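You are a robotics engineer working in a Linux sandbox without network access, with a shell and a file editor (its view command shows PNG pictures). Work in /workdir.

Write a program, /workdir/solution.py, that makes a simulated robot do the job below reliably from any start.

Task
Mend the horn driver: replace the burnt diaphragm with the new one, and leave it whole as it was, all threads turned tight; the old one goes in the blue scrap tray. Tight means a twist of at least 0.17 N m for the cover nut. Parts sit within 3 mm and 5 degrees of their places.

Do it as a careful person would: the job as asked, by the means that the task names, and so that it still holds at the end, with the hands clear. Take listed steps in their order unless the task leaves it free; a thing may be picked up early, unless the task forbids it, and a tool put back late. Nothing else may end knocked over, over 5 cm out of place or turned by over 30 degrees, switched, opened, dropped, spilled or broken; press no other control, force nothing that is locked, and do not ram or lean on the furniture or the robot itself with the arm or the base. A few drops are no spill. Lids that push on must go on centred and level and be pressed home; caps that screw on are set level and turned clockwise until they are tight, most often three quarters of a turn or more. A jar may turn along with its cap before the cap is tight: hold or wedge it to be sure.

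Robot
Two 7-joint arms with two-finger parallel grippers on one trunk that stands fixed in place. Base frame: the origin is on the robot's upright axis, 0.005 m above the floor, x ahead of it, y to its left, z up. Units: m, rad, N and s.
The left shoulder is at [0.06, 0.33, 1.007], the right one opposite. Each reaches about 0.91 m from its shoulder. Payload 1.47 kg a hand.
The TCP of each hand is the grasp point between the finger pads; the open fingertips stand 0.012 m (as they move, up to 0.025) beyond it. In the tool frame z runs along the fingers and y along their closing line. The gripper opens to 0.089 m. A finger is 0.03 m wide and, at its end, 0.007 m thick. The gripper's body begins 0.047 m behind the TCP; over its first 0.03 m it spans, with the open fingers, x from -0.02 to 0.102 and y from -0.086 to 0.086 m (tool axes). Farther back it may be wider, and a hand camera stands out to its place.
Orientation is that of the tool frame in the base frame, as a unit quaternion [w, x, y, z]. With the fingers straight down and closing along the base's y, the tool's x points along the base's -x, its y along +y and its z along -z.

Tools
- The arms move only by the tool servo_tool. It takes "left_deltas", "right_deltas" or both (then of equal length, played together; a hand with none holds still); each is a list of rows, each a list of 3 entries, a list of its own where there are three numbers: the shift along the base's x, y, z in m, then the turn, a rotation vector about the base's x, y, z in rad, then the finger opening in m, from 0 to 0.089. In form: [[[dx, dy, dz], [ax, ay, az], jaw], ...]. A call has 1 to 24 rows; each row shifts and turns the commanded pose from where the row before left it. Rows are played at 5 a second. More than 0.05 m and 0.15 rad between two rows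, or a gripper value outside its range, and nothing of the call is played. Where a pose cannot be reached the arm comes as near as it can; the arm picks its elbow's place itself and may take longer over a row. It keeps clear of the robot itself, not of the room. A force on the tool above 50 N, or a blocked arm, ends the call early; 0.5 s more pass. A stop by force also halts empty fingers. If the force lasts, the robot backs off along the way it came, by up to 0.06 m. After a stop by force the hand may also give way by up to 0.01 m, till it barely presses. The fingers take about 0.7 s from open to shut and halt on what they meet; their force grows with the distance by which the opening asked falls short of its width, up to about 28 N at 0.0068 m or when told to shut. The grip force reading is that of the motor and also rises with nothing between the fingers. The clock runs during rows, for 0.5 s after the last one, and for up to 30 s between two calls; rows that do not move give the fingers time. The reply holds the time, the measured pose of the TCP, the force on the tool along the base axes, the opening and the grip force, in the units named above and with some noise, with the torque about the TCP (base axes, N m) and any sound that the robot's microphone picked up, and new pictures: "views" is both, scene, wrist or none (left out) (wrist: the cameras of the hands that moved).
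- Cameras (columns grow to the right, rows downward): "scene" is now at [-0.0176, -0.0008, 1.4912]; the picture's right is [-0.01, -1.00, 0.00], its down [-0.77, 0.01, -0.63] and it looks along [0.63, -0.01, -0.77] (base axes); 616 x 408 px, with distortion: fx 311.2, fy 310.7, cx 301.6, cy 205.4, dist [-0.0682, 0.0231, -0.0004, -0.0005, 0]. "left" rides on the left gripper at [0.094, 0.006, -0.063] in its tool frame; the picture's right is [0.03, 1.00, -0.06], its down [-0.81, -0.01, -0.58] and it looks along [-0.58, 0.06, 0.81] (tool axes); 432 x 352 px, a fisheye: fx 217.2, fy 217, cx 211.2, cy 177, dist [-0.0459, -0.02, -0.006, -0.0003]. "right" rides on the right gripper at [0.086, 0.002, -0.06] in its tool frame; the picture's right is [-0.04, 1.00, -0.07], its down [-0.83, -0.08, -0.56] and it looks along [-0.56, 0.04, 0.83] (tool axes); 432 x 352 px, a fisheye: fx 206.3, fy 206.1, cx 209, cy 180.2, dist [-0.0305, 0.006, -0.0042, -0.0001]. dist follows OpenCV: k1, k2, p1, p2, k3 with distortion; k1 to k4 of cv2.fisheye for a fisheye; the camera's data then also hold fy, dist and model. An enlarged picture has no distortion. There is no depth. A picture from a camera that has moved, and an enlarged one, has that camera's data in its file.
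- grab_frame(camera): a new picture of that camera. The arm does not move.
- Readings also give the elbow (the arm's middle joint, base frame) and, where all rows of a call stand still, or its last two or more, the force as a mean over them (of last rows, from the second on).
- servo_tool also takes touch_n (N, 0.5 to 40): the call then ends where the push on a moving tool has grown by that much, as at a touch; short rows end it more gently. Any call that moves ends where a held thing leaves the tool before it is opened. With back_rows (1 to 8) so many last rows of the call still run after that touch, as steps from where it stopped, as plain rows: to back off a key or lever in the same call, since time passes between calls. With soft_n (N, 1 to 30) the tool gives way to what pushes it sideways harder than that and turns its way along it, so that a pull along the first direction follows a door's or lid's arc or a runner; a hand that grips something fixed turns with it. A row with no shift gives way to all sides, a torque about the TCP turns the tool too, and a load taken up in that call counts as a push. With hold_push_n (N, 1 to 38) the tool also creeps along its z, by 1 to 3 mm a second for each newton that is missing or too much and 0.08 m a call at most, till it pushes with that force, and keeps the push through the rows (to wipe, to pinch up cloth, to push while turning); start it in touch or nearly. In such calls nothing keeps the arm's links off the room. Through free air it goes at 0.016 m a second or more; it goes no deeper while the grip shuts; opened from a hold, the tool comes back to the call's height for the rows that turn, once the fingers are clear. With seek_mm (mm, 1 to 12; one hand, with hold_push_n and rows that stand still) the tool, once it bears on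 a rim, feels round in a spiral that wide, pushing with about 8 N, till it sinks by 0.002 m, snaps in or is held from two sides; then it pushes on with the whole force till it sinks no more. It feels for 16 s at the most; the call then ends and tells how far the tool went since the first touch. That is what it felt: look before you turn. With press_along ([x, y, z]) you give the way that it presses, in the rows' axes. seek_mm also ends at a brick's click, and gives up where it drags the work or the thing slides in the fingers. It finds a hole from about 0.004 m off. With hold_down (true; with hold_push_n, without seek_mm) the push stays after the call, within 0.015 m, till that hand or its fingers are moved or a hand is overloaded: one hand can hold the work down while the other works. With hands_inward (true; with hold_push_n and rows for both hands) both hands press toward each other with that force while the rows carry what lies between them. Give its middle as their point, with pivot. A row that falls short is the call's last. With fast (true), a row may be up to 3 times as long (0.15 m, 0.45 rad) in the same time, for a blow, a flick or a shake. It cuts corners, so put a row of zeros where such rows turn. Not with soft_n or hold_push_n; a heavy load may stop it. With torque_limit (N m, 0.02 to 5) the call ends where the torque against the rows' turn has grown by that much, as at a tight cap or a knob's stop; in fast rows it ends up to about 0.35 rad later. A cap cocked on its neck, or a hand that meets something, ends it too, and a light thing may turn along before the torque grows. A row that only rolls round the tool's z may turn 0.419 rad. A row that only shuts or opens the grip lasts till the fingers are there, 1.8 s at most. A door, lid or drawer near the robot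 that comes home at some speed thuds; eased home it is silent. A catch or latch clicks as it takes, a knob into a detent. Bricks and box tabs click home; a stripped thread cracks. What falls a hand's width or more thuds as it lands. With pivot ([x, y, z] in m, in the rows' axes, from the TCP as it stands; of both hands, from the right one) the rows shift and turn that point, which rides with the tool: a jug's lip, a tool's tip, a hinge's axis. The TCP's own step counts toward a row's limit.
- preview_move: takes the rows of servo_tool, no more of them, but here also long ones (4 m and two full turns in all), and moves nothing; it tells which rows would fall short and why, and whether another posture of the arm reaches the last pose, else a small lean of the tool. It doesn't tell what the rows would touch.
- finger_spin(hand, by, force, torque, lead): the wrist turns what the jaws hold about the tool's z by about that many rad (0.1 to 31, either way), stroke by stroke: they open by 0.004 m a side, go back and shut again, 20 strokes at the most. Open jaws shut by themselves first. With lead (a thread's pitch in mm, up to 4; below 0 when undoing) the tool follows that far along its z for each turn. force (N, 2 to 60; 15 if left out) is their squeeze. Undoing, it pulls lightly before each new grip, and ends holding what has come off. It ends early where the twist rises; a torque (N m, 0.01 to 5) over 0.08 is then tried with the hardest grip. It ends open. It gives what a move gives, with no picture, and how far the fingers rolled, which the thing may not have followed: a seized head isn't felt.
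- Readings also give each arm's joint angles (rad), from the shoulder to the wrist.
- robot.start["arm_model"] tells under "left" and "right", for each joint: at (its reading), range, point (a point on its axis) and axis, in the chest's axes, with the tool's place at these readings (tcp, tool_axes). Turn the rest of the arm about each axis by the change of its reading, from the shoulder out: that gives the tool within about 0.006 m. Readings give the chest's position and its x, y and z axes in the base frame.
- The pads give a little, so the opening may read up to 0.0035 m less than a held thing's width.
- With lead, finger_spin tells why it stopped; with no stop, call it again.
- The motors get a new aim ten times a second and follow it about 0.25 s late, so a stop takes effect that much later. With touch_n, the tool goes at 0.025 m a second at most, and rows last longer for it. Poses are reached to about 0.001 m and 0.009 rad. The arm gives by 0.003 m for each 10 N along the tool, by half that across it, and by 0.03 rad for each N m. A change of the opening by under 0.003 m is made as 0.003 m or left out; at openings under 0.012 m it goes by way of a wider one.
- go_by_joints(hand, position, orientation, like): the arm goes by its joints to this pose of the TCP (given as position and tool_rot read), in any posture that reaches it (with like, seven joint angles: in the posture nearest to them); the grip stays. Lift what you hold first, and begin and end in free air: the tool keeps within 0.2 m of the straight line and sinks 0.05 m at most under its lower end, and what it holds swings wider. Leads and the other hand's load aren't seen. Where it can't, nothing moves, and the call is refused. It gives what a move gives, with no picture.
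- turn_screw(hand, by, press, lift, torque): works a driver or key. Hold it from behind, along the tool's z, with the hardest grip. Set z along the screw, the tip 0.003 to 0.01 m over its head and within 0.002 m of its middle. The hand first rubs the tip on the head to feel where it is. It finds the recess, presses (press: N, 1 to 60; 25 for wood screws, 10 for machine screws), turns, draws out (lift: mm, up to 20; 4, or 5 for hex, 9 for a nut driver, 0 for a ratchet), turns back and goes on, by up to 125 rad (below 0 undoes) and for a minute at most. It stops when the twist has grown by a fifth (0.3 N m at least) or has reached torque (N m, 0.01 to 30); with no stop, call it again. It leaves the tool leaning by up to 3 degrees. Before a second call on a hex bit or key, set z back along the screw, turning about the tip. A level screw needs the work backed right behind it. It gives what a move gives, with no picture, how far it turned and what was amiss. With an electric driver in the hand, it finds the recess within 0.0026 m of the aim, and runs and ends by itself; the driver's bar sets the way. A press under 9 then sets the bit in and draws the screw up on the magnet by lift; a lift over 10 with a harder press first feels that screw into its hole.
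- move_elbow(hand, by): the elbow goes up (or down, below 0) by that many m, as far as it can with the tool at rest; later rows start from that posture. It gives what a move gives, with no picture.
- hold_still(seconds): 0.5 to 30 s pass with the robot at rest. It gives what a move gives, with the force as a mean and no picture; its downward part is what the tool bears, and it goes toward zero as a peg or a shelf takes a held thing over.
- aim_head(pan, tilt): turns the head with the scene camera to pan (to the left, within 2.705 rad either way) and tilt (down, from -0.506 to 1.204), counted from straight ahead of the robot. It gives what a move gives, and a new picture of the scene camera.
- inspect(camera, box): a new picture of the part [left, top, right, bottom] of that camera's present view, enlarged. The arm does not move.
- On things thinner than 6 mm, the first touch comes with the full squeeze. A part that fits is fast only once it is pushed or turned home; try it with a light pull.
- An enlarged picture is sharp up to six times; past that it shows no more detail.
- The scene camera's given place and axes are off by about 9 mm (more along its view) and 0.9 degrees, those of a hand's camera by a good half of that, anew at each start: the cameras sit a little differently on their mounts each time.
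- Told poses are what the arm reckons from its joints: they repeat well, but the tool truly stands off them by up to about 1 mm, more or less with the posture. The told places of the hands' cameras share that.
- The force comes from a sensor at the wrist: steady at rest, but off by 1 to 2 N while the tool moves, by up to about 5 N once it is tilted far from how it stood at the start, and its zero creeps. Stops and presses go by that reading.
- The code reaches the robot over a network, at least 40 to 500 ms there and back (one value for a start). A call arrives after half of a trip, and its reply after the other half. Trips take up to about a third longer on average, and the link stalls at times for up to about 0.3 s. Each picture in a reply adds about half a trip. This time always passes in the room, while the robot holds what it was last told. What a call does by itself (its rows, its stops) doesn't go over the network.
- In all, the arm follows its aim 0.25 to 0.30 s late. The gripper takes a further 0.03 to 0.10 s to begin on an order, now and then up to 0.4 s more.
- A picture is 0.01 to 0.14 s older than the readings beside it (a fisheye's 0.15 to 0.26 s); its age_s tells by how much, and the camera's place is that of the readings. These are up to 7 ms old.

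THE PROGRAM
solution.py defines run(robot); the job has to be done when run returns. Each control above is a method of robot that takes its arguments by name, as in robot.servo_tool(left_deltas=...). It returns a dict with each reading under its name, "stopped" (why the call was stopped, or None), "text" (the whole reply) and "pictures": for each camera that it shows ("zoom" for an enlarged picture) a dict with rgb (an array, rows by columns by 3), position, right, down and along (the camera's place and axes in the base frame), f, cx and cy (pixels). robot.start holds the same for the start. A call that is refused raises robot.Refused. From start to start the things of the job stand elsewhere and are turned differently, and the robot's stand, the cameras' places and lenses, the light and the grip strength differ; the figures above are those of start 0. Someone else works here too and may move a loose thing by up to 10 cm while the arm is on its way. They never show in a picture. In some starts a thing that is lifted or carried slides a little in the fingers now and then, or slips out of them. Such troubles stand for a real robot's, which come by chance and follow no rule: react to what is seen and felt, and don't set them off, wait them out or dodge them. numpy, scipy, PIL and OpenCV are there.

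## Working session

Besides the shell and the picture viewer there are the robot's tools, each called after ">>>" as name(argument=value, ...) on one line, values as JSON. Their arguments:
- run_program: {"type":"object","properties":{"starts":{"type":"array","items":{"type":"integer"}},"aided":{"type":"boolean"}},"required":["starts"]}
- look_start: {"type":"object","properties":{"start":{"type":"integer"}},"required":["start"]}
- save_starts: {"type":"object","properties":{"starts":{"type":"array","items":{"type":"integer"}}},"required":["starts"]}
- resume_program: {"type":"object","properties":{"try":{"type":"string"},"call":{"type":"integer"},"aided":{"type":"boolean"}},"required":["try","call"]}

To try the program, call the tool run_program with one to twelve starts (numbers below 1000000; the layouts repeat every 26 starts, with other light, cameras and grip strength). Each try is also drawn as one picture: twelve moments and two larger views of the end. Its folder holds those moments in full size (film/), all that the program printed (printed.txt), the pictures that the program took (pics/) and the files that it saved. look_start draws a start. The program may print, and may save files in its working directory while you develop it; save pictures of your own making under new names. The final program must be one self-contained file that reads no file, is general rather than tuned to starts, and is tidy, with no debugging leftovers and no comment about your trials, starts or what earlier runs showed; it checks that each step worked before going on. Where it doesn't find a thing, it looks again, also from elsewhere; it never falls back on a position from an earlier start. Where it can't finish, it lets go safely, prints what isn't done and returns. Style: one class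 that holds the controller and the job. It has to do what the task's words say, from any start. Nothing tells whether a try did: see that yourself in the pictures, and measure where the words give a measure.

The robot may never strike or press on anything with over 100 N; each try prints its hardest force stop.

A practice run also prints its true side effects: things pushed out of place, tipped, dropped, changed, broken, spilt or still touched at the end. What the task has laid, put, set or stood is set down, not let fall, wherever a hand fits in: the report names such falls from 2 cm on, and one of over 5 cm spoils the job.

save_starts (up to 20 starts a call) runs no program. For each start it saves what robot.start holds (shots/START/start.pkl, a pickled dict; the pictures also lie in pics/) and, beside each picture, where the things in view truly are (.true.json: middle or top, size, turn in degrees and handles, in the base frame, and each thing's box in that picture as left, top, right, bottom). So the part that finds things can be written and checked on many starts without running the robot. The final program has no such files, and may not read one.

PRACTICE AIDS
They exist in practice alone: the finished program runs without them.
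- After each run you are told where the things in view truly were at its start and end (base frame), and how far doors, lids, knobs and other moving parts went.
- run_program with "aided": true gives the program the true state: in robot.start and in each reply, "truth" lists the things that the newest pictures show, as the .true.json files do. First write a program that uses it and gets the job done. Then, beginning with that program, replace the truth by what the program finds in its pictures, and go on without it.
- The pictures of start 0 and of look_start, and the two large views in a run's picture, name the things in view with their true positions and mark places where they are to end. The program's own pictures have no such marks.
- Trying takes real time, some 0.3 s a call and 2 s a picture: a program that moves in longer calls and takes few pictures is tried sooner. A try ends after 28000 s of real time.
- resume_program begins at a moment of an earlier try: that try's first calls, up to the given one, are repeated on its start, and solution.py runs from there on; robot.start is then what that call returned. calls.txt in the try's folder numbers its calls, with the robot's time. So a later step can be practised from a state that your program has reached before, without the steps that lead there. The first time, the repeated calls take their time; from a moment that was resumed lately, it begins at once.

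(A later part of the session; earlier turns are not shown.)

```bash
cd /workdir && sed -n 460,900p core.py
```

```text
        peaks = strength[:, 1:-1] * (strength[:, 1:-1] >= np.maximum(strength[:, :-2], strength[:, 2:]))
        peaks = peaks * np.exp(-(steps[1:-1] / width) ** 2)
        offsets, weights = steps[1 + peaks.argmax(1)], peaks.max(1) / (peaks.max(1) + 0.1)

        def misses(other):
            moved = self.project(picture, self.frame(other).apply(points) + other[:3]) - pixels
            return weights * ((moved * normals).sum(1) - offsets) / width
        return misses

    def best_matches(self, pictures, tubes, poses, slack):
        """The best of the poses in each attitude, in order of merit."""
        poses = poses[np.argsort(-sum(self.match(picture, tubes, poses, slack) for picture in pictures))]
        return poses[np.sort(np.unique(poses[:, 3:], axis=0, return_index=True)[1])]

    def refine(self, pictures, tubes, pose, free):
        """Draws the free entries of a pose onto the nearest edges; returns the pose and its match."""
        basis = np.eye(6)[list(free)] * [1, 1, 1, 30, 30, 30] * 0.001
        for span in (0.002, 0.0012, 0.0008, 0.0006):
            edges = [self.nearest_edges(picture, tubes, pose, span) for picture in pictures]
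            change = least_squares(lambda x: np.hstack([0.01 * x] + [misses(pose + x @ basis) for misses in edges]),
                                   np.zeros(len(basis)), loss='cauchy', f_scale=0.2).x
            pose = pose + change @ basis
        return pose, np.mean([self.match(picture, tubes, pose[None], 0.0005) for picture in pictures])

    def fit(self, pictures, tubes, poses, free=(0, 1), slack=0.0007):
        """The pose that matches best, starting from the given ones, and its match."""
        poses = self.best_matches(pictures, tubes, poses, slack)[:20]
        ray = np.r_[sum(picture['position'] - poses[0, :3] for picture in pictures), 0, 0, 0]
        rises = np.arange(-0.012, 0.013, 0.002) if 2 in free else [0]
        poses = np.vstack([self.around(pose + rise * ray / ray[2], 0.003, 0.0006) for pose in poses for rise in rises])
        poses = self.best_matches(pictures, tubes, poses, 0.0004)[:6]
        return max((self.refine(pictures, tubes, pose, free) for pose in poses), key=lambda found: found[1])

    def coloured(self, picture, part, poses):
        """Which of the poses have the part's colour on their upper face.

        The new diaphragm must also have its bright dome, and a nut some brass that is free of glare."""
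        def tints(radius, level=part.tubes[0, 3]):
            ring = (self.circle(radius, 16) + (level - part.waist) * UP) * self.scale
            return self.sample(picture['tints'], self.project(picture, self.middle(part, poses)[:, None] + ring))

        face = tints(part.face)
        right = (COLOURS[part.colour](*face) & face.any(0)).mean(1) > 0.45
        if part is self.new:
            dome = tints(0.011)
            right &= (COLOURS['brass or glare'](*dome) & (dome[2] > face[2] - 0.03)).mean(1) > 0.45
        if part.threaded and not part.mounted:
            right &= COLOURS['brass'](*tints(part.face, part.tubes[0, 2])).mean(1) > 0.15
        return right

    def spot(self, pictures, part, poses, free=(0, 1), slack=0.0007, least=None):
        """The pose of a part that is seen at about one of the given poses, or None."""
        poses = poses[self.coloured(pictures[-1], part, poses)]
        if not len(poses):
            return None
        pose, score = self.fit(pictures, part.tubes, poses, free, slack)
        if part is self.cover and not part.mounted:
            poses = self.around(pose, 0, 1, turns=np.radians(np.arange(-60, 60, 2)))
            pose, score = self.fit(pictures, part.tubes, poses, (*free, 3))
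        return pose if score > (least or (0.46 if part.threaded else 0.35)) else None

    def spot_tray(self, picture, centre, reach):
        """The tray's pose and size from the largest deep blue patch, or None."""
        cell = 0.002
        line = np.arange(-reach, reach, cell)
        points = np.stack(np.meshgrid(centre[0] + line, centre[1] + line, self.bench + TRAY_RIM), -1)[:, :, 0]
        blue = COLOURS['deep blue'](*cv2.split(picture['tints'])) & ~self.silhouettes(picture, 0.004)
        plan = self.sample(blue.astype(np.float32), self.project(picture, points))[0] > 0.5
        patches = cv2.findContours(plan.astype(np.uint8), cv2.RETR_EXTERNAL, cv2.CHAIN_APPROX_NONE)[0]
        boxes = [box for box in map(cv2.minAreaRect, patches) if 0.035 < min(box[1]) * cell < 0.13]
        if not boxes:
            return None
        middle, size, angle = max(boxes, key=lambda box: min(box[1]))
        pose = np.r_[centre[:2] - reach + np.array(middle) * cell, self.bench, np.radians(angle), 0, 0]
        return SimpleNamespace(pose=pose, size=np.array(size) * cell)

    # ------------------------------------------------------------------ room on the bench

    def silhouettes(self, picture, margin, tray=False):
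        """A mask of the known things in a picture."""
        bodies = [(thing.pose[:3] + self.circle(self.radius(thing) + margin, 24), self.height(thing))
                  for thing in self.standing()]
        if tray:
            corners = np.array([[1, 1, 0], [1, -1, 0], [-1, -1, 0], [-1, 1, 0]]) * np.r_[self.tray.size / 2 + margin, 0]
            bodies.append((self.tray.pose[:3] + self.frame(self.tray.pose).apply(corners), TRAY_RIM))
        mask = np.zeros(picture['rgb'].shape[:2], np.uint8)
        for foot, height in bodies:
            pixels = np.clip(self.project(picture, np.vstack([foot, foot + height * UP])), -5000, 5000)
            cv2.fillConvexPoly(mask, cv2.convexHull(pixels.astype(np.int32)), 1)
        return mask > 0

    def map_bench(self, picture):
        """Maps the room between the other things on the bench, and how high they can be at most."""
        tints = picture['tints']
        colour = np.hypot(tints[..., 0], tints[..., 1])
        slope = np.linalg.norm(np.dstack([cv2.Sobel(tints, -1, 1, 0), cv2.Sobel(tints, -1, 0, 1)]), axis=2) / 8
        plain = (colour < 0.09) & (tints[..., 2] > -0.8) & (slope < 0.035)
        labels = ndimage.label(ndimage.binary_erosion(plain, iterations=2))[0]
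        bench = labels == 1 + np.bincount(labels.ravel(), minlength=2)[1:].argmax()
        bench = ndimage.binary_dilation(bench, iterations=4)
        outline = cv2.fillConvexPoly(np.uint8(bench), cv2.convexHull(cv2.findNonZero(np.uint8(bench))), 1)
        labels = ndimage.label(~(bench | self.silhouettes(picture, 0.014, tray=True)))[0]
        clutter = (labels > 0) & (np.bincount(labels.ravel())[labels] > 25)

        def within(mask, places):
            return self.sample(mask.astype(np.float32), self.project(picture, places))[0] > 0.5

        cell, levels = 0.005, np.arange(0, 0.2, 0.005)
        points = np.stack(np.meshgrid(np.arange(0.3, 1.05, cell), np.arange(-0.7, 0.8, cell), self.bench), -1)[:, :, 0]
        on_bench = within(outline, points)
        shadow = (self.gap(points, [self.driver]) < 0.04) & (points[..., 0] < self.driver.pose[0] + 0.02)
        hidden = within(clutter, points[:, :, None] + levels[:, None] * UP)
        hidden[shadow & within(colour < 0.15, points)] = False
        free = on_bench & ~hidden[..., 0] & (within(bench, points) | (self.gap(points, self.standing()) < 0.04))
        self.map = SimpleNamespace(points=points, cell=cell, height=np.cumprod(hidden, 2).sum(2) * 0.005 * on_bench,
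                                   room=ndimage.distance_transform_edt(free) * cell,
                                   inset=ndimage.distance_transform_edt(on_bench) * cell)

    def mapped(self, layer, points):
        return self.sample(layer, (points[..., :2] - self.map.points[0, 0, :2]) / self.map.cell)[0]

    def skyline(self, points, but=None):
        """The level of the highest thing under each point."""
        level = self.bench + self.mapped(self.map.height, points)
        outside = self.outside_tray(points)
        level = np.maximum(level, self.bench + TRAY_RIM * ((outside > -TRAY_WALL) & (outside < 0.012)))
        for thing in self.standing(but):
            tubes = thing.tubes * self.scale
            tops = thing.pose[:3] + self.frame(thing.pose).apply(tubes[:, [0, 1, 3]])
            for top, radius in zip(tops, tubes[:, 4]):
                under = np.linalg.norm(points[..., :2] - top[:2], axis=-1) < radius + 0.003
                level = np.maximum(level, top[2] * under)
        return level

    def crowding(self, tcp, yaw, lean, jaw, but):
        """How deep the hand, or its camera's line of sight, would reach into other things."""
        tip = np.interp(jaw, *FINGERTIP)
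        fingers = [(x, side * (jaw / 2 + out), z) for x in (-FINGER_SIDE, 0, FINGER_SIDE) for side in (-1, 1)
                   for out, z in ((0.008, tip), (0.013, tip - 0.009), (0.025, -0.012), (0.04, -0.028))]
        body = [(x, y, -0.04) for x in np.arange(-0.04, 0.125, 0.02) for y in np.arange(-0.08, 0.085, 0.02)
                if abs(y) < 0.05 or abs(x) < 0.05]
        wrist = [(-0.05, y, z) for y in (-0.04, 0, 0.04) for z in np.arange(-0.2, -0.07, 0.02)]
        sight = [(jaw / 2 + x, 0, 0.02 - 1.5 * x) for x in (0.02, 0.03, 0.04)]
        points = tcp + self.attitude(yaw, lean).apply(fingers + body + wrist + sight)
        depths = np.maximum(self.skyline(points, but) - points[:, 2], 0)
        return depths.max() + depths.mean()

    def stance(self, hand, part, tcp_for, yaw, count=24, leans=(0.0,), effort=lambda yaw, lean: 0.3 * abs(lean)):
        """The cost, yaw and lean of the best way to stand at the place that tcp_for gives for a yaw and lean.

        The yaws tried are count even steps round from the given one."""
        choices, bearing = [], self.bearing(hand, tcp_for(yaw, 0.0))
        for turn in self.wrap(2 * np.pi / count * np.arange(count)):
            roll = self.wrap(yaw + turn - bearing)
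            for lean in leans:
                if abs(roll) < (ROLL + 0.1 if lean < 0.52 else 1.0):
                    tcp = tcp_for(bearing + roll, lean)
                    cost = (50 * max(0, self.overreach(hand, tcp + 0.025 * UP, bearing + roll, lean))
                            + 10 * self.crowding(tcp, bearing + roll, lean, part.width * self.scale + 0.01, part)
                            + effort(bearing + roll, lean) + 0.006 * abs(turn) + 0.001 * roll ** 2)
                    choices.append((cost, bearing + roll, lean))
        return min(choices)

    def gap(self, points, things):
        """The distance from points to the nearest of some things or the tray."""
        gaps = [np.linalg.norm(points[..., :2] - thing.pose[:2], axis=-1) - self.radius(thing) for thing in things]
        return np.min([self.outside_tray(points), *gaps], axis=0)

    def free_place(self, part, hands):
        """A roomy place that the given hands can reach; larger parts that are yet to come off choose first."""
        points = self.map.points
        room = np.minimum(self.map.room, self.gap(points, self.standing(part)))
        away = np.linalg.norm(points - self.driver.pose[:3], axis=-1)
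        claims = [(thing, self.hands if thing is self.old else [self.main])
                  for thing in (self.cover, self.old, self.ring)
                  if self.old.mounted and thing.mounted and self.radius(thing) >= self.radius(part)]
        for thing, takers in claims + [(part, hands)]:
            spare = room - max(self.radius(thing) + 0.01, thing.width / 2 + 0.028)
            brink = np.maximum(self.radius(thing) + 0.05 - self.map.inset, 0)
            cost = 0.3 * np.abs(away - 0.12 - 1.8 * self.radius(thing)) + 2 * brink
            cost += np.maximum(0.015 - spare, 0) + 30 * np.maximum(-spare, 0)
            if thing.threaded:      # a nut that slips bounces far
                way = np.linalg.norm(points - thing.pose[:3], axis=-1)
                cost += np.maximum(0.15 - self.map.inset, 0) + (0.6 if thing.pose[2] < self.bench + 0.03 else 0.1) * way
            for hand in takers:
                cost += 50 * np.maximum(self.overreach(hand, points + 0.06 * UP) + 0.006, 0)
            place = points.reshape(-1, 3)[cost.argmin()]
            room = np.minimum(room, np.linalg.norm(points - place, axis=-1) - self.radius(thing))
        return place

    # ------------------------------------------------------------------ finding things

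    def overview(self, pan=0.1):
        """A picture of the bench from the head, with the arms out of the way."""
        for hand in self.hands:
            self.rest(hand)
        if pan != self.head.pan:
            self.call('aim_head', pan=pan, tilt=0.8)
            self.call('hold_still', seconds=1.0)
            self.head.pan, self.head.lens = pan, self.snap(self.head)['raw']
        rows, columns = self.head.lens['rgb'].shape[:2]
        return self.enlarge(self.head, [0.2 * columns, 0.25 * rows, 0.8 * columns, 0.72 * rows])

    def bench_poses(self, rise=0.0):
        """Level poses all over the part of the bench that the arms can reach."""
        grid = np.meshgrid(np.arange(0.4, 0.95, 0.003), np.arange(-0.65, 0.7, 0.003), self.bench + rise, 0, 0, 0)
        return np.stack(grid, -1).reshape(-1, 6)

    def from_head(self, name, spot):
        """What spot finds in a picture from the head, which turns to both sides if need be."""
        for pan in (0.1, -0.35, 0.55):
            found = spot(self.overview(pan))
            if found is not None:
                return found
        raise RuntimeError(f'the {name} was not found')

    def survey_driver(self):
        """Finds the driver roughly, from the head."""
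        def spot(picture):
            poses = self.bench_poses()
            if self.cover.mounted:
                poses = poses[self.coloured(picture, self.cover, poses + np.r_[self.cover.seat, 0, 0, 0])]
            else:
                poses = poses[np.linalg.norm(poses[:, :2] - self.driver.pose[:2], axis=1) < 0.15]
            if not len(poses):
                return None
            tubes = self.assembly()
            pose = self.fit([picture], tubes[~tubes[:, :2].any(1)], poses, slack=0.002)[0]
            pose[3] = 0.0 if self.driver.pose is None else self.driver.pose[3]
            poses = self.around(pose, 0.012, 0.002, turns=np.radians(np.arange(-60, 60, 3)))
            pose, score = self.fit([self.zoom(self.head, pose[:3] + 0.05 * UP, 0.1)], tubes, poses, (0, 1, 3), 0.0014)
            return pose if score > 0.17 else None
        self.set_driver(self.from_head('driver', spot))

    def survey_bench(self):
        """Finds the tray and the new diaphragm from the head, and maps the rest."""
        self.tray = self.from_head('tray', lambda picture: self.spot_tray(picture, np.array([0.45, 0.0]), 0.55))
        if not self.new.mounted:
            self.new.pose = self.from_head(
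                self.new.name, lambda picture: self.spot([picture], self.new, self.bench_poses(), slack=0.002))
        self.map_bench(self.overview())

    def sight_marks(self, hand, marks, middle):
        """A picture, and the middles of some parts in it (NaN if unseen); the first one is about there."""
        first = marks[0].pose + np.r_[middle - self.middle(marks[0], marks[0].pose), 0, 0, 0]
        picture = self.zoom(hand, first[:3], self.radius(marks[0]) + 0.03)
        poses = self.around(first, 0.05, 0.002, np.arange(-0.024, 0.025, 0.008))
        seen = [self.spot([picture], marks[0], poses, (0, 1, 2), 0.0014)]
        for mark in marks[1:] if seen[0] is not None else ():
            seat = seen[0] + np.r_[self.frame(seen[0]).apply(mark.seat - marks[0].seat) * self.scale, 0, 0, 0]
            seen.append(self.spot([picture], mark, self.around(seat, 0.012, 0.001), (0, 1, 2)))
        middles = np.full((len(marks), 3), np.nan)
        for index, pose in enumerate(seen):
            if pose is not None:
                middles[index] = self.middle(marks[index], pose)
        return picture, middles

    def calibrate(self, hand, marks, doubt, size=0.0):
        """Finds how a hand's camera truly sits, and the middles of some parts, by seeing them from all round.

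        doubt tells how far off their known places may be. A size, if given, also tells their distance.
        A shift of camera and parts together along the vertical stays open."""
        guess, rim = np.array([self.middle(mark, mark.pose) for mark in marks]), self.circle(size, 3)[:, None]
        x, views = np.r_[hand.fix, guess.ravel()], []

        def angles(x):
            return np.array([(self.project(self.corrected(raw, x[:6]), x[6:].reshape(-1, 3) + rim) - pixels) / raw['f']
                             for raw, pixels in views])

        def misses(x):
            return np.r_[np.nan_to_num(angles(x)).ravel() / 0.0017,
                         x[:3] / 0.004, x[3:6] / 0.01, (x[6:] - guess.ravel()) / doubt]

        for roll, height in ((2.0, 0.16), (2.0, 0.075), (0.0, 0.075), (-2.0, 0.075), (-2.0, 0.16)):
            self.travel(hand, x[6:9], self.bearing(hand, x[6:9]) + roll * hand.side, jaw=0.089,
                        height=max(x[8] - self.bench, 0.06) + height)
            if hand.white is None:
                self.snap(hand)
            picture, middles = self.sight_marks(hand, marks, x[6:9])
            views.append((picture['raw'], self.project(picture, middles + rim)))
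            x = least_squares(misses, x, loss='soft_l1', x_scale='jac').x
        x = least_squares(misses, x, loss='cauchy', f_scale=2.0, x_scale='jac').x
        if (np.abs(angles(x)).max(axis=(1, 3)) < 0.007).sum(0).min() < len(views) - 1:
            raise RuntimeError(f'the views of the {marks[0].name} do not agree')
        hand.fix = x[:6]
        return x[6:].reshape(-1, 3), self.axes(picture['raw']) @ UP

    def check_driver(self, hand):
        """Measures the driver's pose from above, and looks for it afresh if it has been moved away."""
        for _ in range(3):
            centre = self.driver.pose[:3]
            bearing = self.bearing(hand, centre)
            yaw = bearing + np.clip(hand.yaw - bearing, -2.0, 2.0)
            self.travel(hand, centre - 0.03 * self.along(yaw), yaw, jaw=0.089, height=TRAVEL + 0.02)
            picture = self.zoom(hand, centre + POST_TOP * UP, 0.078)
            poses = self.around(self.driver.pose, 0.016, 0.002, turns=np.radians(np.arange(-12, 13, 3)))
            pose, score = self.fit([picture], self.assembly(), poses, (0, 1, 3), 0.0014)
            if score > 0.35:
                self.set_driver(pose)
                return picture
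            self.survey_driver()
        raise RuntimeError('the driver cannot be made out')

    def stray_poses(self, picture, part, poses, decoys=()):
        """The ways in which a part can lie at these level poses, except in line with a like part or a decoy."""
        sights = self.middle(part, poses) - picture['position']
        sights /= np.linalg.norm(sights, axis=1, keepdims=True)
        twins = [other.pose for other in self.standing(part) if other.colour == part.colour]
        clear = np.ones(len(poses), bool)
        for decoy in [*twins, *decoys]:
            aside = np.cross(sights, self.middle(part, decoy) - picture['position'])
            clear &= np.linalg.norm(aside, axis=1) > 0.016
        return self.tipped(part, poses[clear], LEVEL + TOPPLED if part.threaded else LEVEL)

    def examine(self, hand, part, middle):
        """The whole pose of a part that lies about there, or None; the two views face the driver."""
        pictures, bearing, away = [], self.bearing(hand, middle), middle - self.driver.pose[:3]
        side = bearing + np.clip(self.wrap(np.arctan2(away[1], away[0]) - bearing), 0.9 - ROLL, ROLL - 0.9)
        for yaw in (side + 0.9, side - 0.9):
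            self.travel(hand, middle + 0.02 * self.along(yaw), yaw, jaw=0.089, height=TRAVEL + 0.01)
            pictures.append(self.zoom(hand, middle - part.waist * UP, self.radius(part) + 0.035))
        level = np.r_[middle - part.waist * UP, part.pose[3], 0, 0]
        poses = self.around(level, 0.026, 0.002, np.arange(-0.024, 0.025, 0.004))
        poses = self.stray_poses(pictures[-1], part, poses[poses[:, 2] > self.bench - 0.004])
        poses = poses[self.coloured(pictures[-1], part, poses)]
        if len(poses) and not part.threaded:
            level = self.best_matches(pictures, part.tubes, poses, 0.0014)[0]
            poses = self.tipped(part, self.around(level, 0.006, 0.002, (-0.005, 0, 0.005)), SLANTED)
        return self.spot(pictures, part, poses, (0, 1, 2, 4, 5), 0.001)

    def resting_poses(self, part, centre, reach):
        """Where a stray part could lie about a centre: on the bench, in the tray, on the cover or on the driver."""
        poses = self.around(np.r_[centre[:2], self.bench, part.pose[3], 0, 0], reach, 0.003)
        poses[:, 2] += TRAY_FLOOR * (self.outside_tray(poses) < 0)
        for thing in self.standing(part):
            if not thing.threaded:
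                over = np.linalg.norm(poses[:, :2] - thing.pose[:2], axis=1) < self.radius(thing)
                poses[:, 2] = np.maximum(poses[:, 2], over * (thing.pose[2] + thing.tubes[0, 3] * self.scale))
        return poses

    def look_about(self, centre, radius):
        """Pictures of the bench with their centres: first about a point, then behind the driver and farther off."""
        def from_hand(point):
            yaw = self.bearing(self.main, point)
            self.travel(self.main, point + 0.02 * self.along(yaw), yaw, jaw=0.089, height=0.24)
            return self.zoom(self.main, point + 0.02 * UP, radius), point

        def from_head(point):
            self.overview()
            return self.zoom(self.head, point + 0.02 * UP, radius), point

        yield from_hand(centre)
        yield from_head(centre)
        yield from_hand(self.driver.pose[:3] + [0.1, 0, 0])
        yield from map(from_head, centre + self.circle(0.22, 6))

    def search(self, part):
        """Finds a part that has been moved or has fallen."""
        for picture, centre in self.look_about(np.r_[part.pose[:2], self.bench], 0.14 + self.radius(part)):
            tried = []
            while len(tried) < 2:
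                poses = self.stray_poses(picture, part, self.resting_poses(part, centre, 0.15), tried)
                tried.append(self.spot([picture], part, poses, slack=0.002, least=0.3))
                if tried[-1] is None:
                    break
                pose = self.examine(self.main, part, self.middle(part, tried[-1]))
                if pose is not None and self.lowest(part, pose) > self.bench - 0.004:
                    if abs(pose[2] - self.bench) < 0.003 and self.tilt(pose) < 0.13:
                        pose[[2, 4, 5]] = self.bench, 0, 0
                    part.pose, part.lost = pose, False
                    return
        raise RuntimeError(f'the {part.name} was not found')

    def sight(self, hand, part):
        """Measures a part's place from close by; it counts as lost if it isn't there."""
        picture = self.zoom(hand, part.pose[:3], self.radius(part) + 0.014)
        pose = self.spot([picture], part, self.around(part.pose, 0.018, 0.001))
        if pose is None or part.mounted and np.linalg.norm(pose[:2] - part.pose[:2]) > 0.004:
            part.lost = not part.mounted
            raise RuntimeError(f'the {part.name} is not where it was')
        if not part.mounted:
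            part.pose = pose

    def sight_tray(self, hand):
        """Measures the tray from above, following it till two looks agree."""
        for _ in range(4):
            centre = self.tray.pose[:3]
            yaw = self.bearing(hand, centre)
            self.travel(hand, centre - 0.05 * self.along(yaw), yaw)
            tray = self.spot_tray(self.snap(hand), centre, 0.22)
            if tray is None:
                break
            self.tray = tray
            if np.linalg.norm(tray.pose[:3] - centre) < 0.02 and tray.size.min() > 0.068:
                return
        raise RuntimeError('the tray is not where it was')

    # ------------------------------------------------------------------ handling

    def check_hold(self, hand):
        part = hand.holding
        if part and self.read(hand, 'width') < 0.5 * part.width:
            part.pose, part.lost, hand.holding = self.held_pose(hand), True, None
            raise RuntimeError(f'the {part.name} slipped out of the fingers')

    def note_hold(self, hand, part, pose):
        position, rotation = self.measured(hand)
        hand.holding, part.pose, part.mounted, part.grip_yaw = part, pose, False, hand.yaw - pose[3]
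        part.offset, part.hold = rotation.inv().apply(pose[:3] - position), rotation.inv() * self.frame(pose)

    def held_pose(self, hand):
        position, rotation = self.measured(hand)
        return self.pose_of(position + rotation.apply(hand.holding.offset), rotation * hand.holding.hold)

    @staticmethod
    def levelling(hold):
        """The lean that best levels a part held in this way, and the tilt that then remains."""
        x, _, z = hold.apply(UP)
        tilts = np.arccos(np.clip(x * np.sin(LEANS) - z * np.cos(LEANS), -1, 1))
        best = np.argmin(tilts + 0.3 * np.abs(LEANS))
        return LEANS[best], tilts[best]

    def sight_held(self, hand):
        """Measures how the part sits in the fingers; tells whether it could be made out."""
        part, expected = hand.holding, self.held_pose(hand)
        picture = self.zoom(hand, expected[:3], self.radius(part) + 0.008)
        pose = self.spot([picture], part, self.around(expected, 0.01, 0.001, (-0.004, 0)), (0, 1, 2, 4, 5))
        if pose is None:
            return False
        if abs(pose[2] - expected[2]) < 0.0012 and self.tilt(pose) < 0.03:
            pose = self.fit([picture], part.tubes, self.around(np.r_[expected[:3], pose[3], 0, 0], 0.01, 0.001))[0]
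        self.note_hold(hand, part, pose)
        return True

    def grip_stance(self, hand, part, upright=False):
        """How best to take a part; one that lies tilted is taken so that the hand can level it."""
        def righting(yaw, lean):
            second, tilt = self.levelling(self.attitude(yaw, lean).inv() * self.frame(part.pose))
            return 0.05 * tilt + 0.01 * abs(lean) + 0.015 * abs(second)

        choose = partial(self.stance, hand, part, partial(self.grip_point, part))
```

```bash
cd /workdir && sed -n 900,1400p core.py
```

```text
        choose = partial(self.stance, hand, part, partial(self.grip_point, part))
        if self.tilt(part.pose) > 0.13:
            return choose(np.arctan2(-part.pose[4], part.pose[5]), leans=LEANS, effort=righting)
        if part is self.cover or part.mounted:
            return choose(part.pose[3] + part.grip_yaw, 6)
        return choose(hand.yaw, leans=(0.0,) if upright else LEANS[LEANS < 0.42])

    def grip_point(self, part, yaw, lean):
        """The TCP's place for a grip; leaning fingers take the part toward their lower corner."""
        tip = self.middle(part, part.pose) + np.clip(0.035 * lean, 0, 0.01) * self.along(yaw)
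        tip[2] = max(tip[2] - part.waist * self.scale + part.grip,
                     self.lowest(part, part.pose) + 0.0009 + 1.1 * FINGER_SIDE * abs(np.sin(lean)))
        return tip - self.attitude(yaw, lean).apply(UP) * np.interp(part.width * self.scale, *FINGERTIP)

    def setting_point(self, part, place, yaw, lean=0.0):
        """The TCP's place at which a held part, or else a corner of the fingers, comes down on a place."""
        attitude = self.attitude(yaw, lean)
        hanging = self.pose_of(attitude.apply(part.offset), attitude * part.hold)
        corner = np.interp(part.width * self.scale, *FINGERTIP) * np.cos(lean) + FINGER_SIDE * abs(np.sin(lean))
        return place[:3] - np.r_[hanging[:2], min(hanging[2], self.lowest(part, hanging), -corner)]

    def reach_for(self, hand, part, yaw, lean=0.0):
        """Brings the open fingers round a part; one that lies flat gets a last look from just above."""
        grip_point = partial(self.grip_point, part, yaw, lean)
        above = (self.height(part) - part.grip + 0.008) * UP
        if part.mounted:
            above[2] = max(above[2], (STUD_TOP - part.seat[2]) * self.scale + 0.003)
        self.travel(hand, grip_point(), yaw, lean, part.width * self.scale + 0.012)
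        self.move(hand, grip_point() + above, guard=6, pause=2)
        if not self.tilt(part.pose):
            self.sight(hand, part)
        self.settle(hand, grip_point() + above)
        self.move(hand, grip_point(), guard=6, step=0.003, pause=2)

    def grasp(self, hand, part):
        self.move(hand, jaw=0.0, pause=2)
        if abs(self.read(hand, 'width') - part.width * self.scale) > 0.007:
            raise RuntimeError(f'the fingers missed the {part.name}')

    def release(self, hand):
        if hand.holding:
            hand.holding.pose, hand.holding = self.held_pose(hand), None
        self.move(hand, jaw=min(0.089, self.read(hand, 'width') + 0.009), pause=1)
        self.move(hand, hand.position + 0.03 * UP, step=0.01)

    def pick(self, hand, part, upright=False):
        """Takes a part and lifts it clear; one that binds is pulled at again, and then let go where it was."""
        mounted = part.mounted
        if part.threaded and mounted:
            self.unscrew(hand, part)
        else:
            part.lost = not mounted
            self.reach_for(hand, part, *self.grip_stance(hand, part, upright)[1:])
            self.grasp(hand, part)
            part.lost = False
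        self.note_hold(hand, part, part.pose)
        origin = hand.position
        for _ in range(3):
            binds = self.play(hand, self.line(hand, origin + 0.025 * UP, step=0.005), touch_n=14)
            self.check_hold(hand)
            if not binds:
                return
        self.play(hand, self.line(hand, origin, step=0.002), touch_n=14)
        self.release(hand)
        part.mounted, part.lost = mounted, not mounted
        raise RuntimeError(f'the {part.name} does not come free')

    def put_down(self, hand, hands=()):
        """Sets what the hand holds on a free place of the bench, where these hands reach it too."""
        part = hand.holding
        for _ in range(3):
            place = self.free_place(part, [hand, self.main, *hands])
            if self.lower_onto_bench(hand, part, place):
                break
            self.map.room = np.minimum(self.map.room, np.linalg.norm(self.map.points - place, axis=-1) - 0.01)
        self.release(hand)
        part.pose[[2, 4, 5]] = self.bench, 0, 0

    def carry(self, hand, goal, yaw, lean):
        """Takes a held part to above a place; a nut from the bench goes no higher than the way needs."""
        if hand.holding.threaded and hand.position[2] < self.bench + 0.07:
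            path = self.line(hand, goal + 0.025 * UP, yaw, lean, step=0.015)
            for lift in np.outer([0.005, 0.025, 0.045], UP):
                if not any(self.crowding(point[:3] + lift - 0.008 * UP, *point[3:5], 0.025, None) for point in path):
                    self.move(hand, hand.position + lift, guard=8)
                    self.move(hand, path[-1][:3] + lift, yaw=yaw, lean=lean, guard=8)
                    return
        self.travel(hand, goal, yaw, lean)

    def lower_onto_bench(self, hand, part, place):
        """Lowers a held part, as level as it can be, till it bears; tells whether that is on the bench."""
        tcp_for = partial(self.setting_point, part, place)
        _, yaw, lean = self.stance(hand, part, tcp_for, hand.yaw, leans=self.levelling(part.hold)[:1])
        goal = tcp_for(yaw, lean)
        self.carry(hand, goal, yaw, lean)
        early = self.play(hand, self.line(hand, goal + 0.012 * UP), touch_n=4.0)
        self.check_hold(hand)
        if not early and self.touch_down(hand, goal[2]) < 0.004:
            return True
        return not self.sight_held(hand) or self.lowest(part, part.pose) < self.bench + 0.004

    def lower_onto_seat(self, hand, part, first_touch, home):
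        """Lowers a held part till it is no more than home over its seat, feeling round for the way in."""
        seat = self.seat_pose(part)
        tcp_for = partial(self.setting_point, part, seat)
        if part.threaded:
            yaw = self.stroke_yaws(hand, part, seat)[1]
        elif part is self.cover:
            yaw = self.stance(hand, part, tcp_for, seat[3] + part.grip_yaw, 3)[1]
        else:
            yaw = self.stance(hand, part, tcp_for, seat[3], 6)[1]
        turned = part.grip_yaw
        self.travel(hand, tcp_for(yaw), yaw)
        clear = (STUD_TOP - part.seat[2]) * self.scale + 0.008
        self.move(hand, tcp_for(yaw) + clear * UP, guard=5, pause=2)
        if not self.sight_held(hand) or self.tilt(part.pose) > 0.07:
            raise RuntimeError(f'the {part.name} hangs askew in the fingers')
        self.move(hand, yaw=yaw + self.wrap(part.grip_yaw - turned))
        goal = seat[:3] - self.measured(hand)[1].apply(part.offset)
        self.settle(hand, goal + clear * UP)
        self.move(hand, goal + (first_touch + 0.003) * UP, guard=5)
        for aside in np.vstack([np.zeros(3), self.circle(0.001, 6), self.circle(0.002, 8)]):
            self.settle(hand, goal + hand.rotation.apply(aside) + (first_touch + 0.003) * UP)
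            gap = self.touch_down(hand, goal[2], 5.0)
            if gap < home:
                return gap
            self.move(hand, np.r_[hand.position[:2], goal[2] + first_touch + 0.003])
        raise RuntimeError(f'the {part.name} does not go onto its seat')

    def slide_driver(self, pose):
        """Slides the driver along the bench by its throat, bearing most of its weight so that it cannot tip."""
        hand = self.main
        self.check_driver(hand)
        way, turn = np.r_[pose[:2] - self.driver.pose[:2], 0], pose[3] - self.driver.pose[3]
        yaw = self.stance(hand, self.cover, partial(self.grip_point, self.cover), np.arctan2(way[0], -way[1]), 2)[1]
        self.reach_for(hand, self.cover, yaw)
        self.grasp(hand, self.cover)
        goal = self.read(hand, 'position') + way
        self.move(hand, hand.position + 0.005 * UP, step=0.001, pause=2)
        for _ in range(3):
            shortfall = (goal - self.read(hand, 'position')) * [1, 1, 0]
            self.move(hand, hand.position + shortfall, yaw=yaw + turn, guard=28, step=0.003, pause=2)
        self.move(hand, np.r_[self.read(hand, 'position')[:2], goal[2]], step=0.001, pause=2)
        self.set_driver(pose)
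        self.release(hand)
        self.check_driver(hand)
        if np.linalg.norm(pose[:2] - self.driver.pose[:2]) > 0.006:
            raise RuntimeError('the driver did not slide all the way')

    # ------------------------------------------------------------------ threads

    def stroke_yaws(self, hand, nut, pose):
        """The two ends of the widest turn that the hand has room for on a nut."""
        yaws = self.bearing(hand, pose) + np.linspace(-ROLL, ROLL, 13)
        tcp = pose[:3] + (np.interp(nut.width, *FINGERTIP) + nut.grip) * UP
        depths = np.array([self.crowding(tcp, yaw, 0.0, nut.width, nut) for yaw in yaws])
        spans = [(first, last) for first in range(13) for last in range(first + 4, 13)]
        first, last = min(spans, key=lambda span: depths[span[0]:span[1] + 1].max() - 0.001 * (span[1] - span[0]))
        return yaws[first], yaws[last]

    def stroke(self, hand, yaw, level, pull=0.0, **options):
        """Shuts the fingers and turns them to a yaw, following the thread to a level."""
        path = self.line(hand, jaw=0.0) + self.line(hand, np.r_[hand.position[:2], level], yaw, jaw=0.0, turn=0.4175)
        path += [path[-1] + np.r_[pull * UP, 0, 0, 0]] * (3 if pull else 1)
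        return self.play(hand, path, **options)

    def regrip(self, hand, nut, yaw, position):
        """Opens the fingers and turns them back round the nut."""
        jaw = nut.width * self.scale + 0.01
        path = self.line(hand, jaw=jaw, lean=0.0) + self.line(hand, position, lean=0.0, jaw=jaw)
        count = int(abs(yaw - hand.yaw) / 0.4175) + 1
        path += [np.r_[position, heading, 0, jaw] for heading in np.linspace(hand.yaw, yaw, count + 1)[1:]]
        stopped = self.play(hand, path + path[-1:] * 2)
        if stopped:
            raise RuntimeError(stopped)

    def unscrew(self, hand, nut):
        """Undoes a nut stroke by stroke, till a light pull lifts it."""
        first, last = self.stroke_yaws(hand, nut, nut.pose)
        self.reach_for(hand, nut, first)
        position, foot = hand.position.copy(), hand.position[2] - nut.pose[2]
        highest = position[2] - nut.proud + (STUD_TOP - NUT_SEAT - 0.002) * self.scale
        for _ in range(int(75 / (last - first))):
            idle = self.read(hand, 'contact_force')[2]
            position[2] = min(position[2] + LEAD * (last - first), highest)
            stopped = self.stroke(hand, last, position[2], pull=0.0025)
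            nut.pose[2] = position[2] - foot
            nut.proud = nut.pose[2] - self.seat_pose(nut)[2]
            if abs(self.read(hand, 'width') - nut.width * self.scale) > 0.004:
                raise RuntimeError(f'the fingers missed {nut.name}')
            if not stopped and idle - self.read(hand, 'contact_force')[2] < 2.4:
                self.move(hand, hand.position + 0.0025 * UP, pause=2)
                if idle - self.read(hand, 'contact_force')[2] < 4.0:
                    nut.pose[2] = self.read(hand, 'position')[2] - foot
                    return
            self.regrip(hand, nut, first, position)
        raise RuntimeError(f'{nut.name} does not come off')

    def screw_down(self, hand, nut):
        """Runs the nut in the fingers down its stud till the twist rises, and tightens it."""
        last, first = self.stroke_yaws(hand, nut, self.seat_pose(nut))
        lowest = self.seat_pose(nut)[2] + nut.grip + np.interp(nut.width, *FINGERTIP)
        position = hand.position.copy()
        for _ in range(int(75 / (first - last))):
            position[2] = max(position[2] - LEAD * (first - last), lowest)
            stopped = self.stroke(hand, last, position[2], torque_limit=0.12)
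            self.regrip(hand, nut, first, position)
            nut.proud = position[2] - lowest
            if stopped and self.tighten(hand):
                return
            if stopped:
                self.regrip(hand, nut, first, position)
        raise RuntimeError(f'{nut.name} does not get tight')

    def tighten(self, hand):
        """Turns on in small steps, over more than one flat of the nut; tells whether the twist got high enough."""
        idle, twists = self.read(hand, 'moment')[2], [0.0]
        self.move(hand, jaw=0.0, pause=2)
        for _ in range(32):
            self.move(hand, yaw=hand.yaw - 0.04)
            twists.append(self.read(hand, 'moment')[2] - idle)
            if np.mean(twists[-2:]) >= TIGHT_AIM:
                break
        return np.convolve(twists, [0.5, 0.5]).max() >= TIGHT

    # ------------------------------------------------------------------ the job

    def measure_driver(self):
        """Finds the driver, its size and, by touching its throat, the height of the work."""
        self.survey_driver()
        hand = self.main = min(self.hands, key=lambda hand: self.overreach(hand, self.driver.pose[:3]))
        rough, marks = self.cover.pose[:3].copy(), [self.cover] + self.nuts
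        middles, upward = self.calibrate(hand, marks, 0.03)
        tops = middles + [(self.height(mark) - mark.waist) * UP for mark in marks]
        centre = tops[1:, :2].mean(0)
        studs = np.mean((tops[1:, :2] - centre) @ [1, 1j] / (np.array(STUDS) @ [1, 1j]))
        level = tops[0, 2] + np.interp(0, *FINGERTIP)
        self.travel(hand, centre, hand.yaw, jaw=0.0, height=level + 0.03 - self.bench)
        if not self.play(hand, self.line(hand, hand.position - 0.055 * UP, step=0.0024), touch_n=3.0):
            raise RuntimeError('the throat was not felt')
        self.move(hand, hand.position + 0.004 * UP, pause=2)
        felt = hand.position[2] - 0.004
        felt += self.touch_down(hand, felt) - level
        hand.fix[:3] += felt * upward
        hand.calibrated, self.scale = True, abs(studs)
        self.bench = tops[0, 2] + felt - POST_TOP * self.scale - self.height(self.cover)
        for nut, top in zip(self.nuts, tops[1:]):
            nut.proud = top[2] + felt - self.height(nut) - self.bench - NUT_SEAT * self.scale
        self.set_driver(np.r_[centre, self.bench, np.angle(studs), 0, 0])
        self.head.fix[:3] += self.axes(self.head.lens) @ (self.cover.pose[:3] - rough)

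    def bring_driver_near(self):
        """Pulls the driver toward the robot if the hand cannot stand upright over every nut."""
        poses = self.around(self.driver.pose, 0.1, 0.002)
        shifts = poses[:, :3] - self.driver.pose[:3]
        short = np.max([self.overreach(self.main, nut.pose[:3] + 0.055 * UP + shifts) for nut in self.nuts], axis=0)
        if short[len(short) // 2] < 0.002:
            return
        room = np.minimum(self.mapped(self.map.room, poses), self.outside_tray(poses))
        crowded = np.maximum(self.radius(self.driver) + 0.01 - room, 0)
        goal = poses[np.argmin(np.linalg.norm(shifts, axis=1) + 50 * np.maximum(short + 0.004, 0) + 5 * crowded)]
        if np.linalg.norm(goal[:2] - self.new.pose[:2]) < self.radius(self.driver) + self.radius(self.new) + 0.02:
            self.pick(self.main, self.new)
            self.put_down(self.main)
        if self.home is None:
            self.home = self.driver.pose
        self.slide_driver(goal)

    def put_driver_back(self):
        for _ in range(2):
            if self.home is not None and (np.abs(self.home - self.driver.pose)[[0, 1, 3]] > [0.002, 0.002, 0.04]).any():
                self.slide_driver(self.home)

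    def lay_ready(self, part, hand=None):
        """Gets a part to lie flat on the bench where a hand (the main one unless given) can take it upright."""
        hand = hand or self.main
        for _ in range(4):
            if part.lost:
                self.search(part)
            flat = not self.tilt(part.pose)
            if flat and part.pose[2] == self.bench and self.overreach(hand, part.pose[:3] + 0.05 * UP) < 0:
                return
            if part.mounted:
                self.check_driver(self.main)
            taker = min(self.hands, key=lambda one: self.grip_stance(one, part)[0] + 0.07 * (one is not self.main))
            self.prepare_hand(taker, part)
            self.pick(taker, part)
            self.put_down(taker, [hand])
            if flat:
                self.sight(taker, part)
                return
            part.lost = True
        raise RuntimeError(f'the {part.name} does not lie flat')

    def prepare_hand(self, hand, part):
        """Calibrates a hand's camera, before its first use, on a loose part."""
        if not hand.calibrated:
            part.lost = True
            (middle,), upward = self.calibrate(hand, [part], 0.004, self.radius(part))
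            error = middle - self.middle(part, part.pose)
            hand.fix[:3] -= error[2] * upward
            part.pose[:2] += error[:2]
            part.lost, hand.calibrated = False, True

    def tray_stance(self, hand):
        """The stance for a hand in the tray, with the fingers opening along its length if they can."""
        bearing = self.bearing(hand, self.tray.pose)
        yaw = bearing + self.wrap(self.tray.pose[3] + np.pi / 2 * self.tray.size.argmin() - bearing, np.pi)
        tcp_for = partial(self.setting_point, self.old, self.tray.pose[:3] + TRAY_FLOOR * UP)
        return self.stance(hand, self.old, tcp_for, yaw, leans=np.arange(0, 0.55, 0.05))

    def lay_in_tray(self, hand):
        """Sets the held part on the tray's floor, or just over it where open fingers would jam between the walls."""
        part = hand.holding
        self.sight_tray(hand)
        _, yaw, lean = self.tray_stance(hand)
        floor = self.tray.pose[:3] + TRAY_FLOOR * UP
        goal = self.setting_point(part, floor, yaw, lean)
        self.travel(hand, goal, yaw, lean)
        self.move(hand, goal + 0.03 * UP, guard=5)
        self.move(hand, goal + 0.01 * UP, guard=5, step=0.002)
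        if self.crowding(goal, yaw, lean, part.width * self.scale + 0.009, part) < 0.003:
            self.touch_down(hand, goal[2], 2.5)
        self.release(hand)
        part.pose[[2, 4, 5]] = floor[2], 0, 0
        self.sight(hand, part)
        self.sight_tray(hand)

    def scrap(self):
        """Takes the burnt diaphragm to the tray, by way of the other hand if that reaches it better."""
        part = self.old
        if not part.mounted:
            self.search(part)
            self.survey_bench()
            if self.outside_tray(part.pose) < -0.02 and self.tilt(part.pose) < 0.1:
                return
        hand = min(self.hands, key=lambda hand: self.tray_stance(hand)[0] + 0.09 * (hand is not self.main))
        if hand is self.main and part.mounted:
            self.check_driver(hand)
        else:
            self.lay_ready(part, hand)
            self.prepare_hand(hand, part)
        self.pick(hand, part, upright=True)
        self.lay_in_tray(hand)
        if self.outside_tray(part.pose) > -0.02:
            raise RuntimeError('the burnt diaphragm is not in the tray')

    def check_scrapped(self):
        self.survey_bench()
        floor = self.tray.pose + np.r_[TRAY_FLOOR * UP, 0, 0, 0]
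        picture = self.zoom(self.head, floor[:3], 0.08)
        if self.spot([picture], self.old, self.around(floor, 0.03, 0.002), slack=0.002) is None:
            self.old.lost = True
            self.scrap()

    def mount(self, part, first_touch):
        """Puts a part on its seat, where it may first touch that far over it, and checks that it sits."""
        hand = self.main
        self.lay_ready(part)
        self.check_driver(hand)
        self.pick(hand, part, upright=True)
        self.lower_onto_seat(hand, part, first_touch * self.scale, 0.0016)
        self.release(hand)
        self.check_seated(hand, part)

    def check_seated(self, hand, part):
        seat = self.seat_pose(part)
        picture = self.zoom(hand, seat[:3], self.radius(part) + 0.01)
        pose = self.spot([picture], part, self.around(seat, 0.01, 0.001), (0, 1, 4, 5))
        if pose is not None and self.tilt(pose) < 0.05:
            part.mounted, part.proud = True, 0.0
            self.check_driver(hand)
            if np.linalg.norm(pose[:2] - part.pose[:2]) < 0.0025:
                return
        part.pose, part.mounted, part.lost = seat, False, True
        raise RuntimeError(f'the {part.name} does not sit right')

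    def fasten(self, nut):
        """Puts a nut on its stud and turns it tight."""
        hand = self.main
        if nut.mounted:
            self.check_driver(hand)
            self.reach_for(hand, nut, self.stroke_yaws(hand, nut, self.seat_pose(nut))[1])
        else:
            self.lay_ready(nut)
            self.check_driver(hand)
            self.pick(hand, nut, upright=True)
            stud = (STUD_TOP - NUT_SEAT) * self.scale
            nut.proud = self.lower_onto_seat(hand, nut, stud, stud - 0.0035)
            nut.mounted, hand.holding = True, None
        self.screw_down(hand, nut)
        self.release(hand)
        seat = self.seat_pose(nut)
        picture = self.zoom(hand, seat[:3], self.radius(nut) + 0.012)
        pose = self.spot([picture], nut, self.around(seat, 0.003, 0.001, np.arange(0, 0.012, 0.002)), (0, 1, 2))
        if pose is None:
            nut.mounted, nut.lost = False, True
            raise RuntimeError(f'{nut.name} is not on its stud')
        nut.pose, nut.proud = pose, pose[2] - seat[2]
        if nut.proud > 0.002:
            self.lay_ready(nut)
            raise RuntimeError(f'{nut.name} jammed clear of the cover')

    def make_safe(self):
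        """After a setback: sets down what is held, opens the fingers and lifts the hands."""
        for hand in self.hands:
            if hand.holding:
                self.play(hand, self.line(hand, hand.position + 0.02 * UP, step=0.004), touch_n=18)
                self.check_hold(hand)
                self.put_down(hand)
            elif not hand.resting:
                self.release(hand)

    def attempt(self, name, step, tries=8):
        for attempt in range(tries):
            try:
                if attempt:
                    self.make_safe()
                step()
                return True
            except (RuntimeError, self.robot.Refused) as setback:
                print(f'{name}: {setback}')
        return False

    def plan(self):
        return [
            *[(f'move the {hand.name} arm aside', partial(self.fold, hand)) for hand in self.hands[::-1]],
            ('find the driver', self.measure_driver),
            ('find the tray and the new diaphragm', self.survey_bench),
            ('bring the driver within reach', self.bring_driver_near),
            *[(f'take off {part.name}', partial(self.lay_ready, part))
              for part in [*self.nuts, self.cover, self.ring]],
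            ('scrap the burnt diaphragm', self.scrap),
            ('fit the new diaphragm', partial(self.mount, self.new, 0.003)),
            ('fit the spacer ring', partial(self.mount, self.ring, 0.004)),
            ('fit the cover', partial(self.mount, self.cover, STUD_TOP - POST_TOP)),
            *[(f'tighten {nut.name}', partial(self.fasten, nut)) for nut in self.nuts],
            ('put the driver back in its place', self.put_driver_back),
            ('see that the burnt diaphragm is still in the tray', self.check_scrapped),
        ]

    def run(self):
        steps = self.plan()
        while steps and self.attempt(*steps[0]):
            steps.pop(0)
        if steps:
            self.attempt('let go', self.make_safe, 2)
        for hand in self.hands:
            self.attempt('clear the hands', partial(self.rest, hand), 2)
        print('Not done: ' + ', '.join(name for name, _ in steps) if steps else 'The horn driver is mended.')


def run(robot):
    HornMender(robot).run()
```

```bash
cd /workdir && cat ed.py && cat dev.py && tail -3 solution.py | cut -c1-300
```

```text
def edit(*pairs, file='core.py'):
    s=open(file).read()
    for a,b in zip(pairs[::2],pairs[1::2]):
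        assert s.count(a)==1,(s.count(a),a)
        s=s.replace(a,b)
    open(file,'w').write(s)
def method(name, text, file='core.py'):
    import re
    s=open(file).read()
    m=re.search(r'(    @staticmethod\n)?    def %s\(.*?\n(?=\n    (def |@|# --)|\n\ndef )'%name,s,re.S); assert m,name
    s=s[:m.start()]+text.lstrip('\n')+s[m.end()+(0 if text else 1):]
    open(file,'w').write(s)


import sys, pickle, traceback, time
np.set_printoptions(precision=4, suppress=True, linewidth=200)
STOP_AFTER = None; RESUME = None
class Dev(HornMender):
    def __init__(s, robot):
        s.ncall = 0; s.nfit = 0; s.depth = 0; s.truth = robot.start.get('truth') or []
        super().__init__(robot)
    def log(s, *a): print('%4d %6.1f' % (s.ncall, s.state.get('clock', 0)), ' ' * s.depth, *a)
    def call(s, tool, **k):
        o = super().call(tool, **k); s.ncall += 1
        if o.get('truth'): s.truth = o['truth']
        if tool == 'servo_tool':
            h = 'left' if 'left_deltas' in k else 'right'
            s.log('.', h[0], len(k[h + '_deltas']), {a: b for a, b in k.items() if 'deltas' not in a}, o[h + '_position'], 'F', o[h + '_contact_force'], 'M', o[h + '_moment'], 'w', o[h + '_width'], o[h + '_gripper_force'], 'q', o[h + '_joint angles'], (o['stopped'] or '')[:70])
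            extra = [l for l in o['text'].split('\n') if l and not l.startswith(('left', 'right', 'chest', 'head', 'clock', 'stopped'))]
            if extra: s.log('NOTE', extra)
        return o
    def fit(s, pictures, tubes, poses, free=(0, 1), slack=0.0007):
        pose, score = super().fit(pictures, tubes, poses, free, slack); s.nfit += 1
        who = [f.name for f in traceback.extract_stack()[:-1] if f.name not in ('spot', 'wrapped', '<lambda>')][-1]
        part = next((p.name for p in s.parts if p.tubes is tubes), 'magnet')
        key = {'nut': 'cover nut', 'cov': 'throat cover', 'spa': 'ring', 'bur': 'burnt', 'new': 'new dia', 'mag': 'magnet'}[part[:3]]
        T = [t for t in s.truth if key in t['name'] and 'centre' in t]; err = ''
        if T:
            t = min(T, key=lambda t: np.linalg.norm(pose[:2] - t['centre'][:2]))
            err = 'err %s tilt %s' % (((pose[:3] - np.r_[t['centre'][:2], t['foot_top_z'][0]]) * 1000).round(1), t['tilt'])
        s.log('fit#%d' % s.nfit, who, part, free, pose, 'score %.2f' % score, err)
        pics = [{k: v for k, v in p.items() if k not in ('raw', 'tints')} for p in pictures]
        for p in pics: p['rgb'] = cv2.imencode('.png', p['rgb'])[1]
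        white = (s.tints(pictures[-1]['rgb']) - pictures[-1]['tints'])[0, 0]
        pickle.dump(dict(pics=pics, tubes=tubes, pose=pose, guess=poses.mean(0), scale=s.scale, score=score, who=who, part=part, free=free, truth=s.truth, white=white, call=s.ncall), open('f%03d.pkl' % s.nfit, 'wb'))
        return pose, score
    def plan(s):
        steps = super().plan()
        while RESUME and not steps[0][0].startswith(RESUME[1]): steps.pop(0)
        return steps
    def attempt(s, name, step, tries=8):
        s.log('=====', name)
        st = {k: v for k, v in s.__dict__.items() if k != 'robot'}
        pickle.dump(st, open('s%04d.pkl' % s.ncall, 'wb'))
        if STOP_AFTER and name.startswith(STOP_AFTER): return False
        return super().attempt(name, step, tries)
def _wrap(name):
    f = getattr(Dev, name)
    def wrapped(s, *a, **k):
        show = lambda v: getattr(v, 'name', None) or (np.round(v, 4) if isinstance(v, (float, np.ndarray)) else '' if isinstance(v, (dict, list)) else v)
        s.log('>', name, *map(show, a)); s.depth += 1
        try: r = f(s, *a, **k)
        except Exception as e:
            if not getattr(e, 'told', 0): s.log('SETBACK', name, repr(e)); e.told = 1
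            raise
        finally: s.depth -= 1
        if r is not None and not isinstance(r, dict): s.log('<', name, str(r).replace('\n', ' ').replace('np.float64', ''))
        return r
    setattr(Dev, name, wrapped)
for _n in 'touch_down stance free_place spot_tray calibrate check_driver examine search sight_held pick put_down lower_onto_seat slide_driver lay_in_tray stroke_yaws tighten make_safe'.split(): _wrap(_n)
def run(robot):
    out = sys.stdout; sys.stdout = open('log.txt', 'w', buffering=1)
    try:
        if RESUME:
            s = object.__new__(Dev); s.__dict__.update(pickle.load(open('/workdir/runs/' + RESUME[0], 'rb'))); s.robot = robot; s.state.update(robot.start); s.ncall = s.nfit = 0
            for p in s.parts:
                q = s.new_part(p.name, {'nut': NUT, 'cov': COVER, 'spa': RING}.get(p.name[:3], DIAPHRAGM), width=p.width); p.tubes = q.tubes; p.waist = q.waist
                p.__dict__.setdefault('hold', q.hold); p.__dict__.setdefault('offset', q.offset)
                if p.colour == 'brass': p.colour = 'brass or glare'
            exec(RESUME[2]); s.run()
        else: Dev(robot).run()
    except Exception: traceback.print_exc(file=sys.stdout)
    sys.stdout = out
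    L = open('log.txt').read().split('\n')
    print('\n'.join([' '.join(l.replace('RuntimeError', '').replace('SETBACK', '').split())[:90] for l in L if 'SETBACK' in l][:12] + [l[:120] for l in L[-2:]]))
    L = open('log.txt').read().split('\n')
    print('\n'.join([' '.join(l.replace('RuntimeError', '').replace('SETBACK', '').split())[:90] for l in L if 'SETBACK' in l][:12] + [l[:120] for l in L[-2:]]))
RESUME=('027_start34/s0414.pkl','tighten nut 2','s.follow_readings(s.main); s.main.lean = 0.0; s.main.jaw = 0.01; s.nuts[1].lost = True')
```

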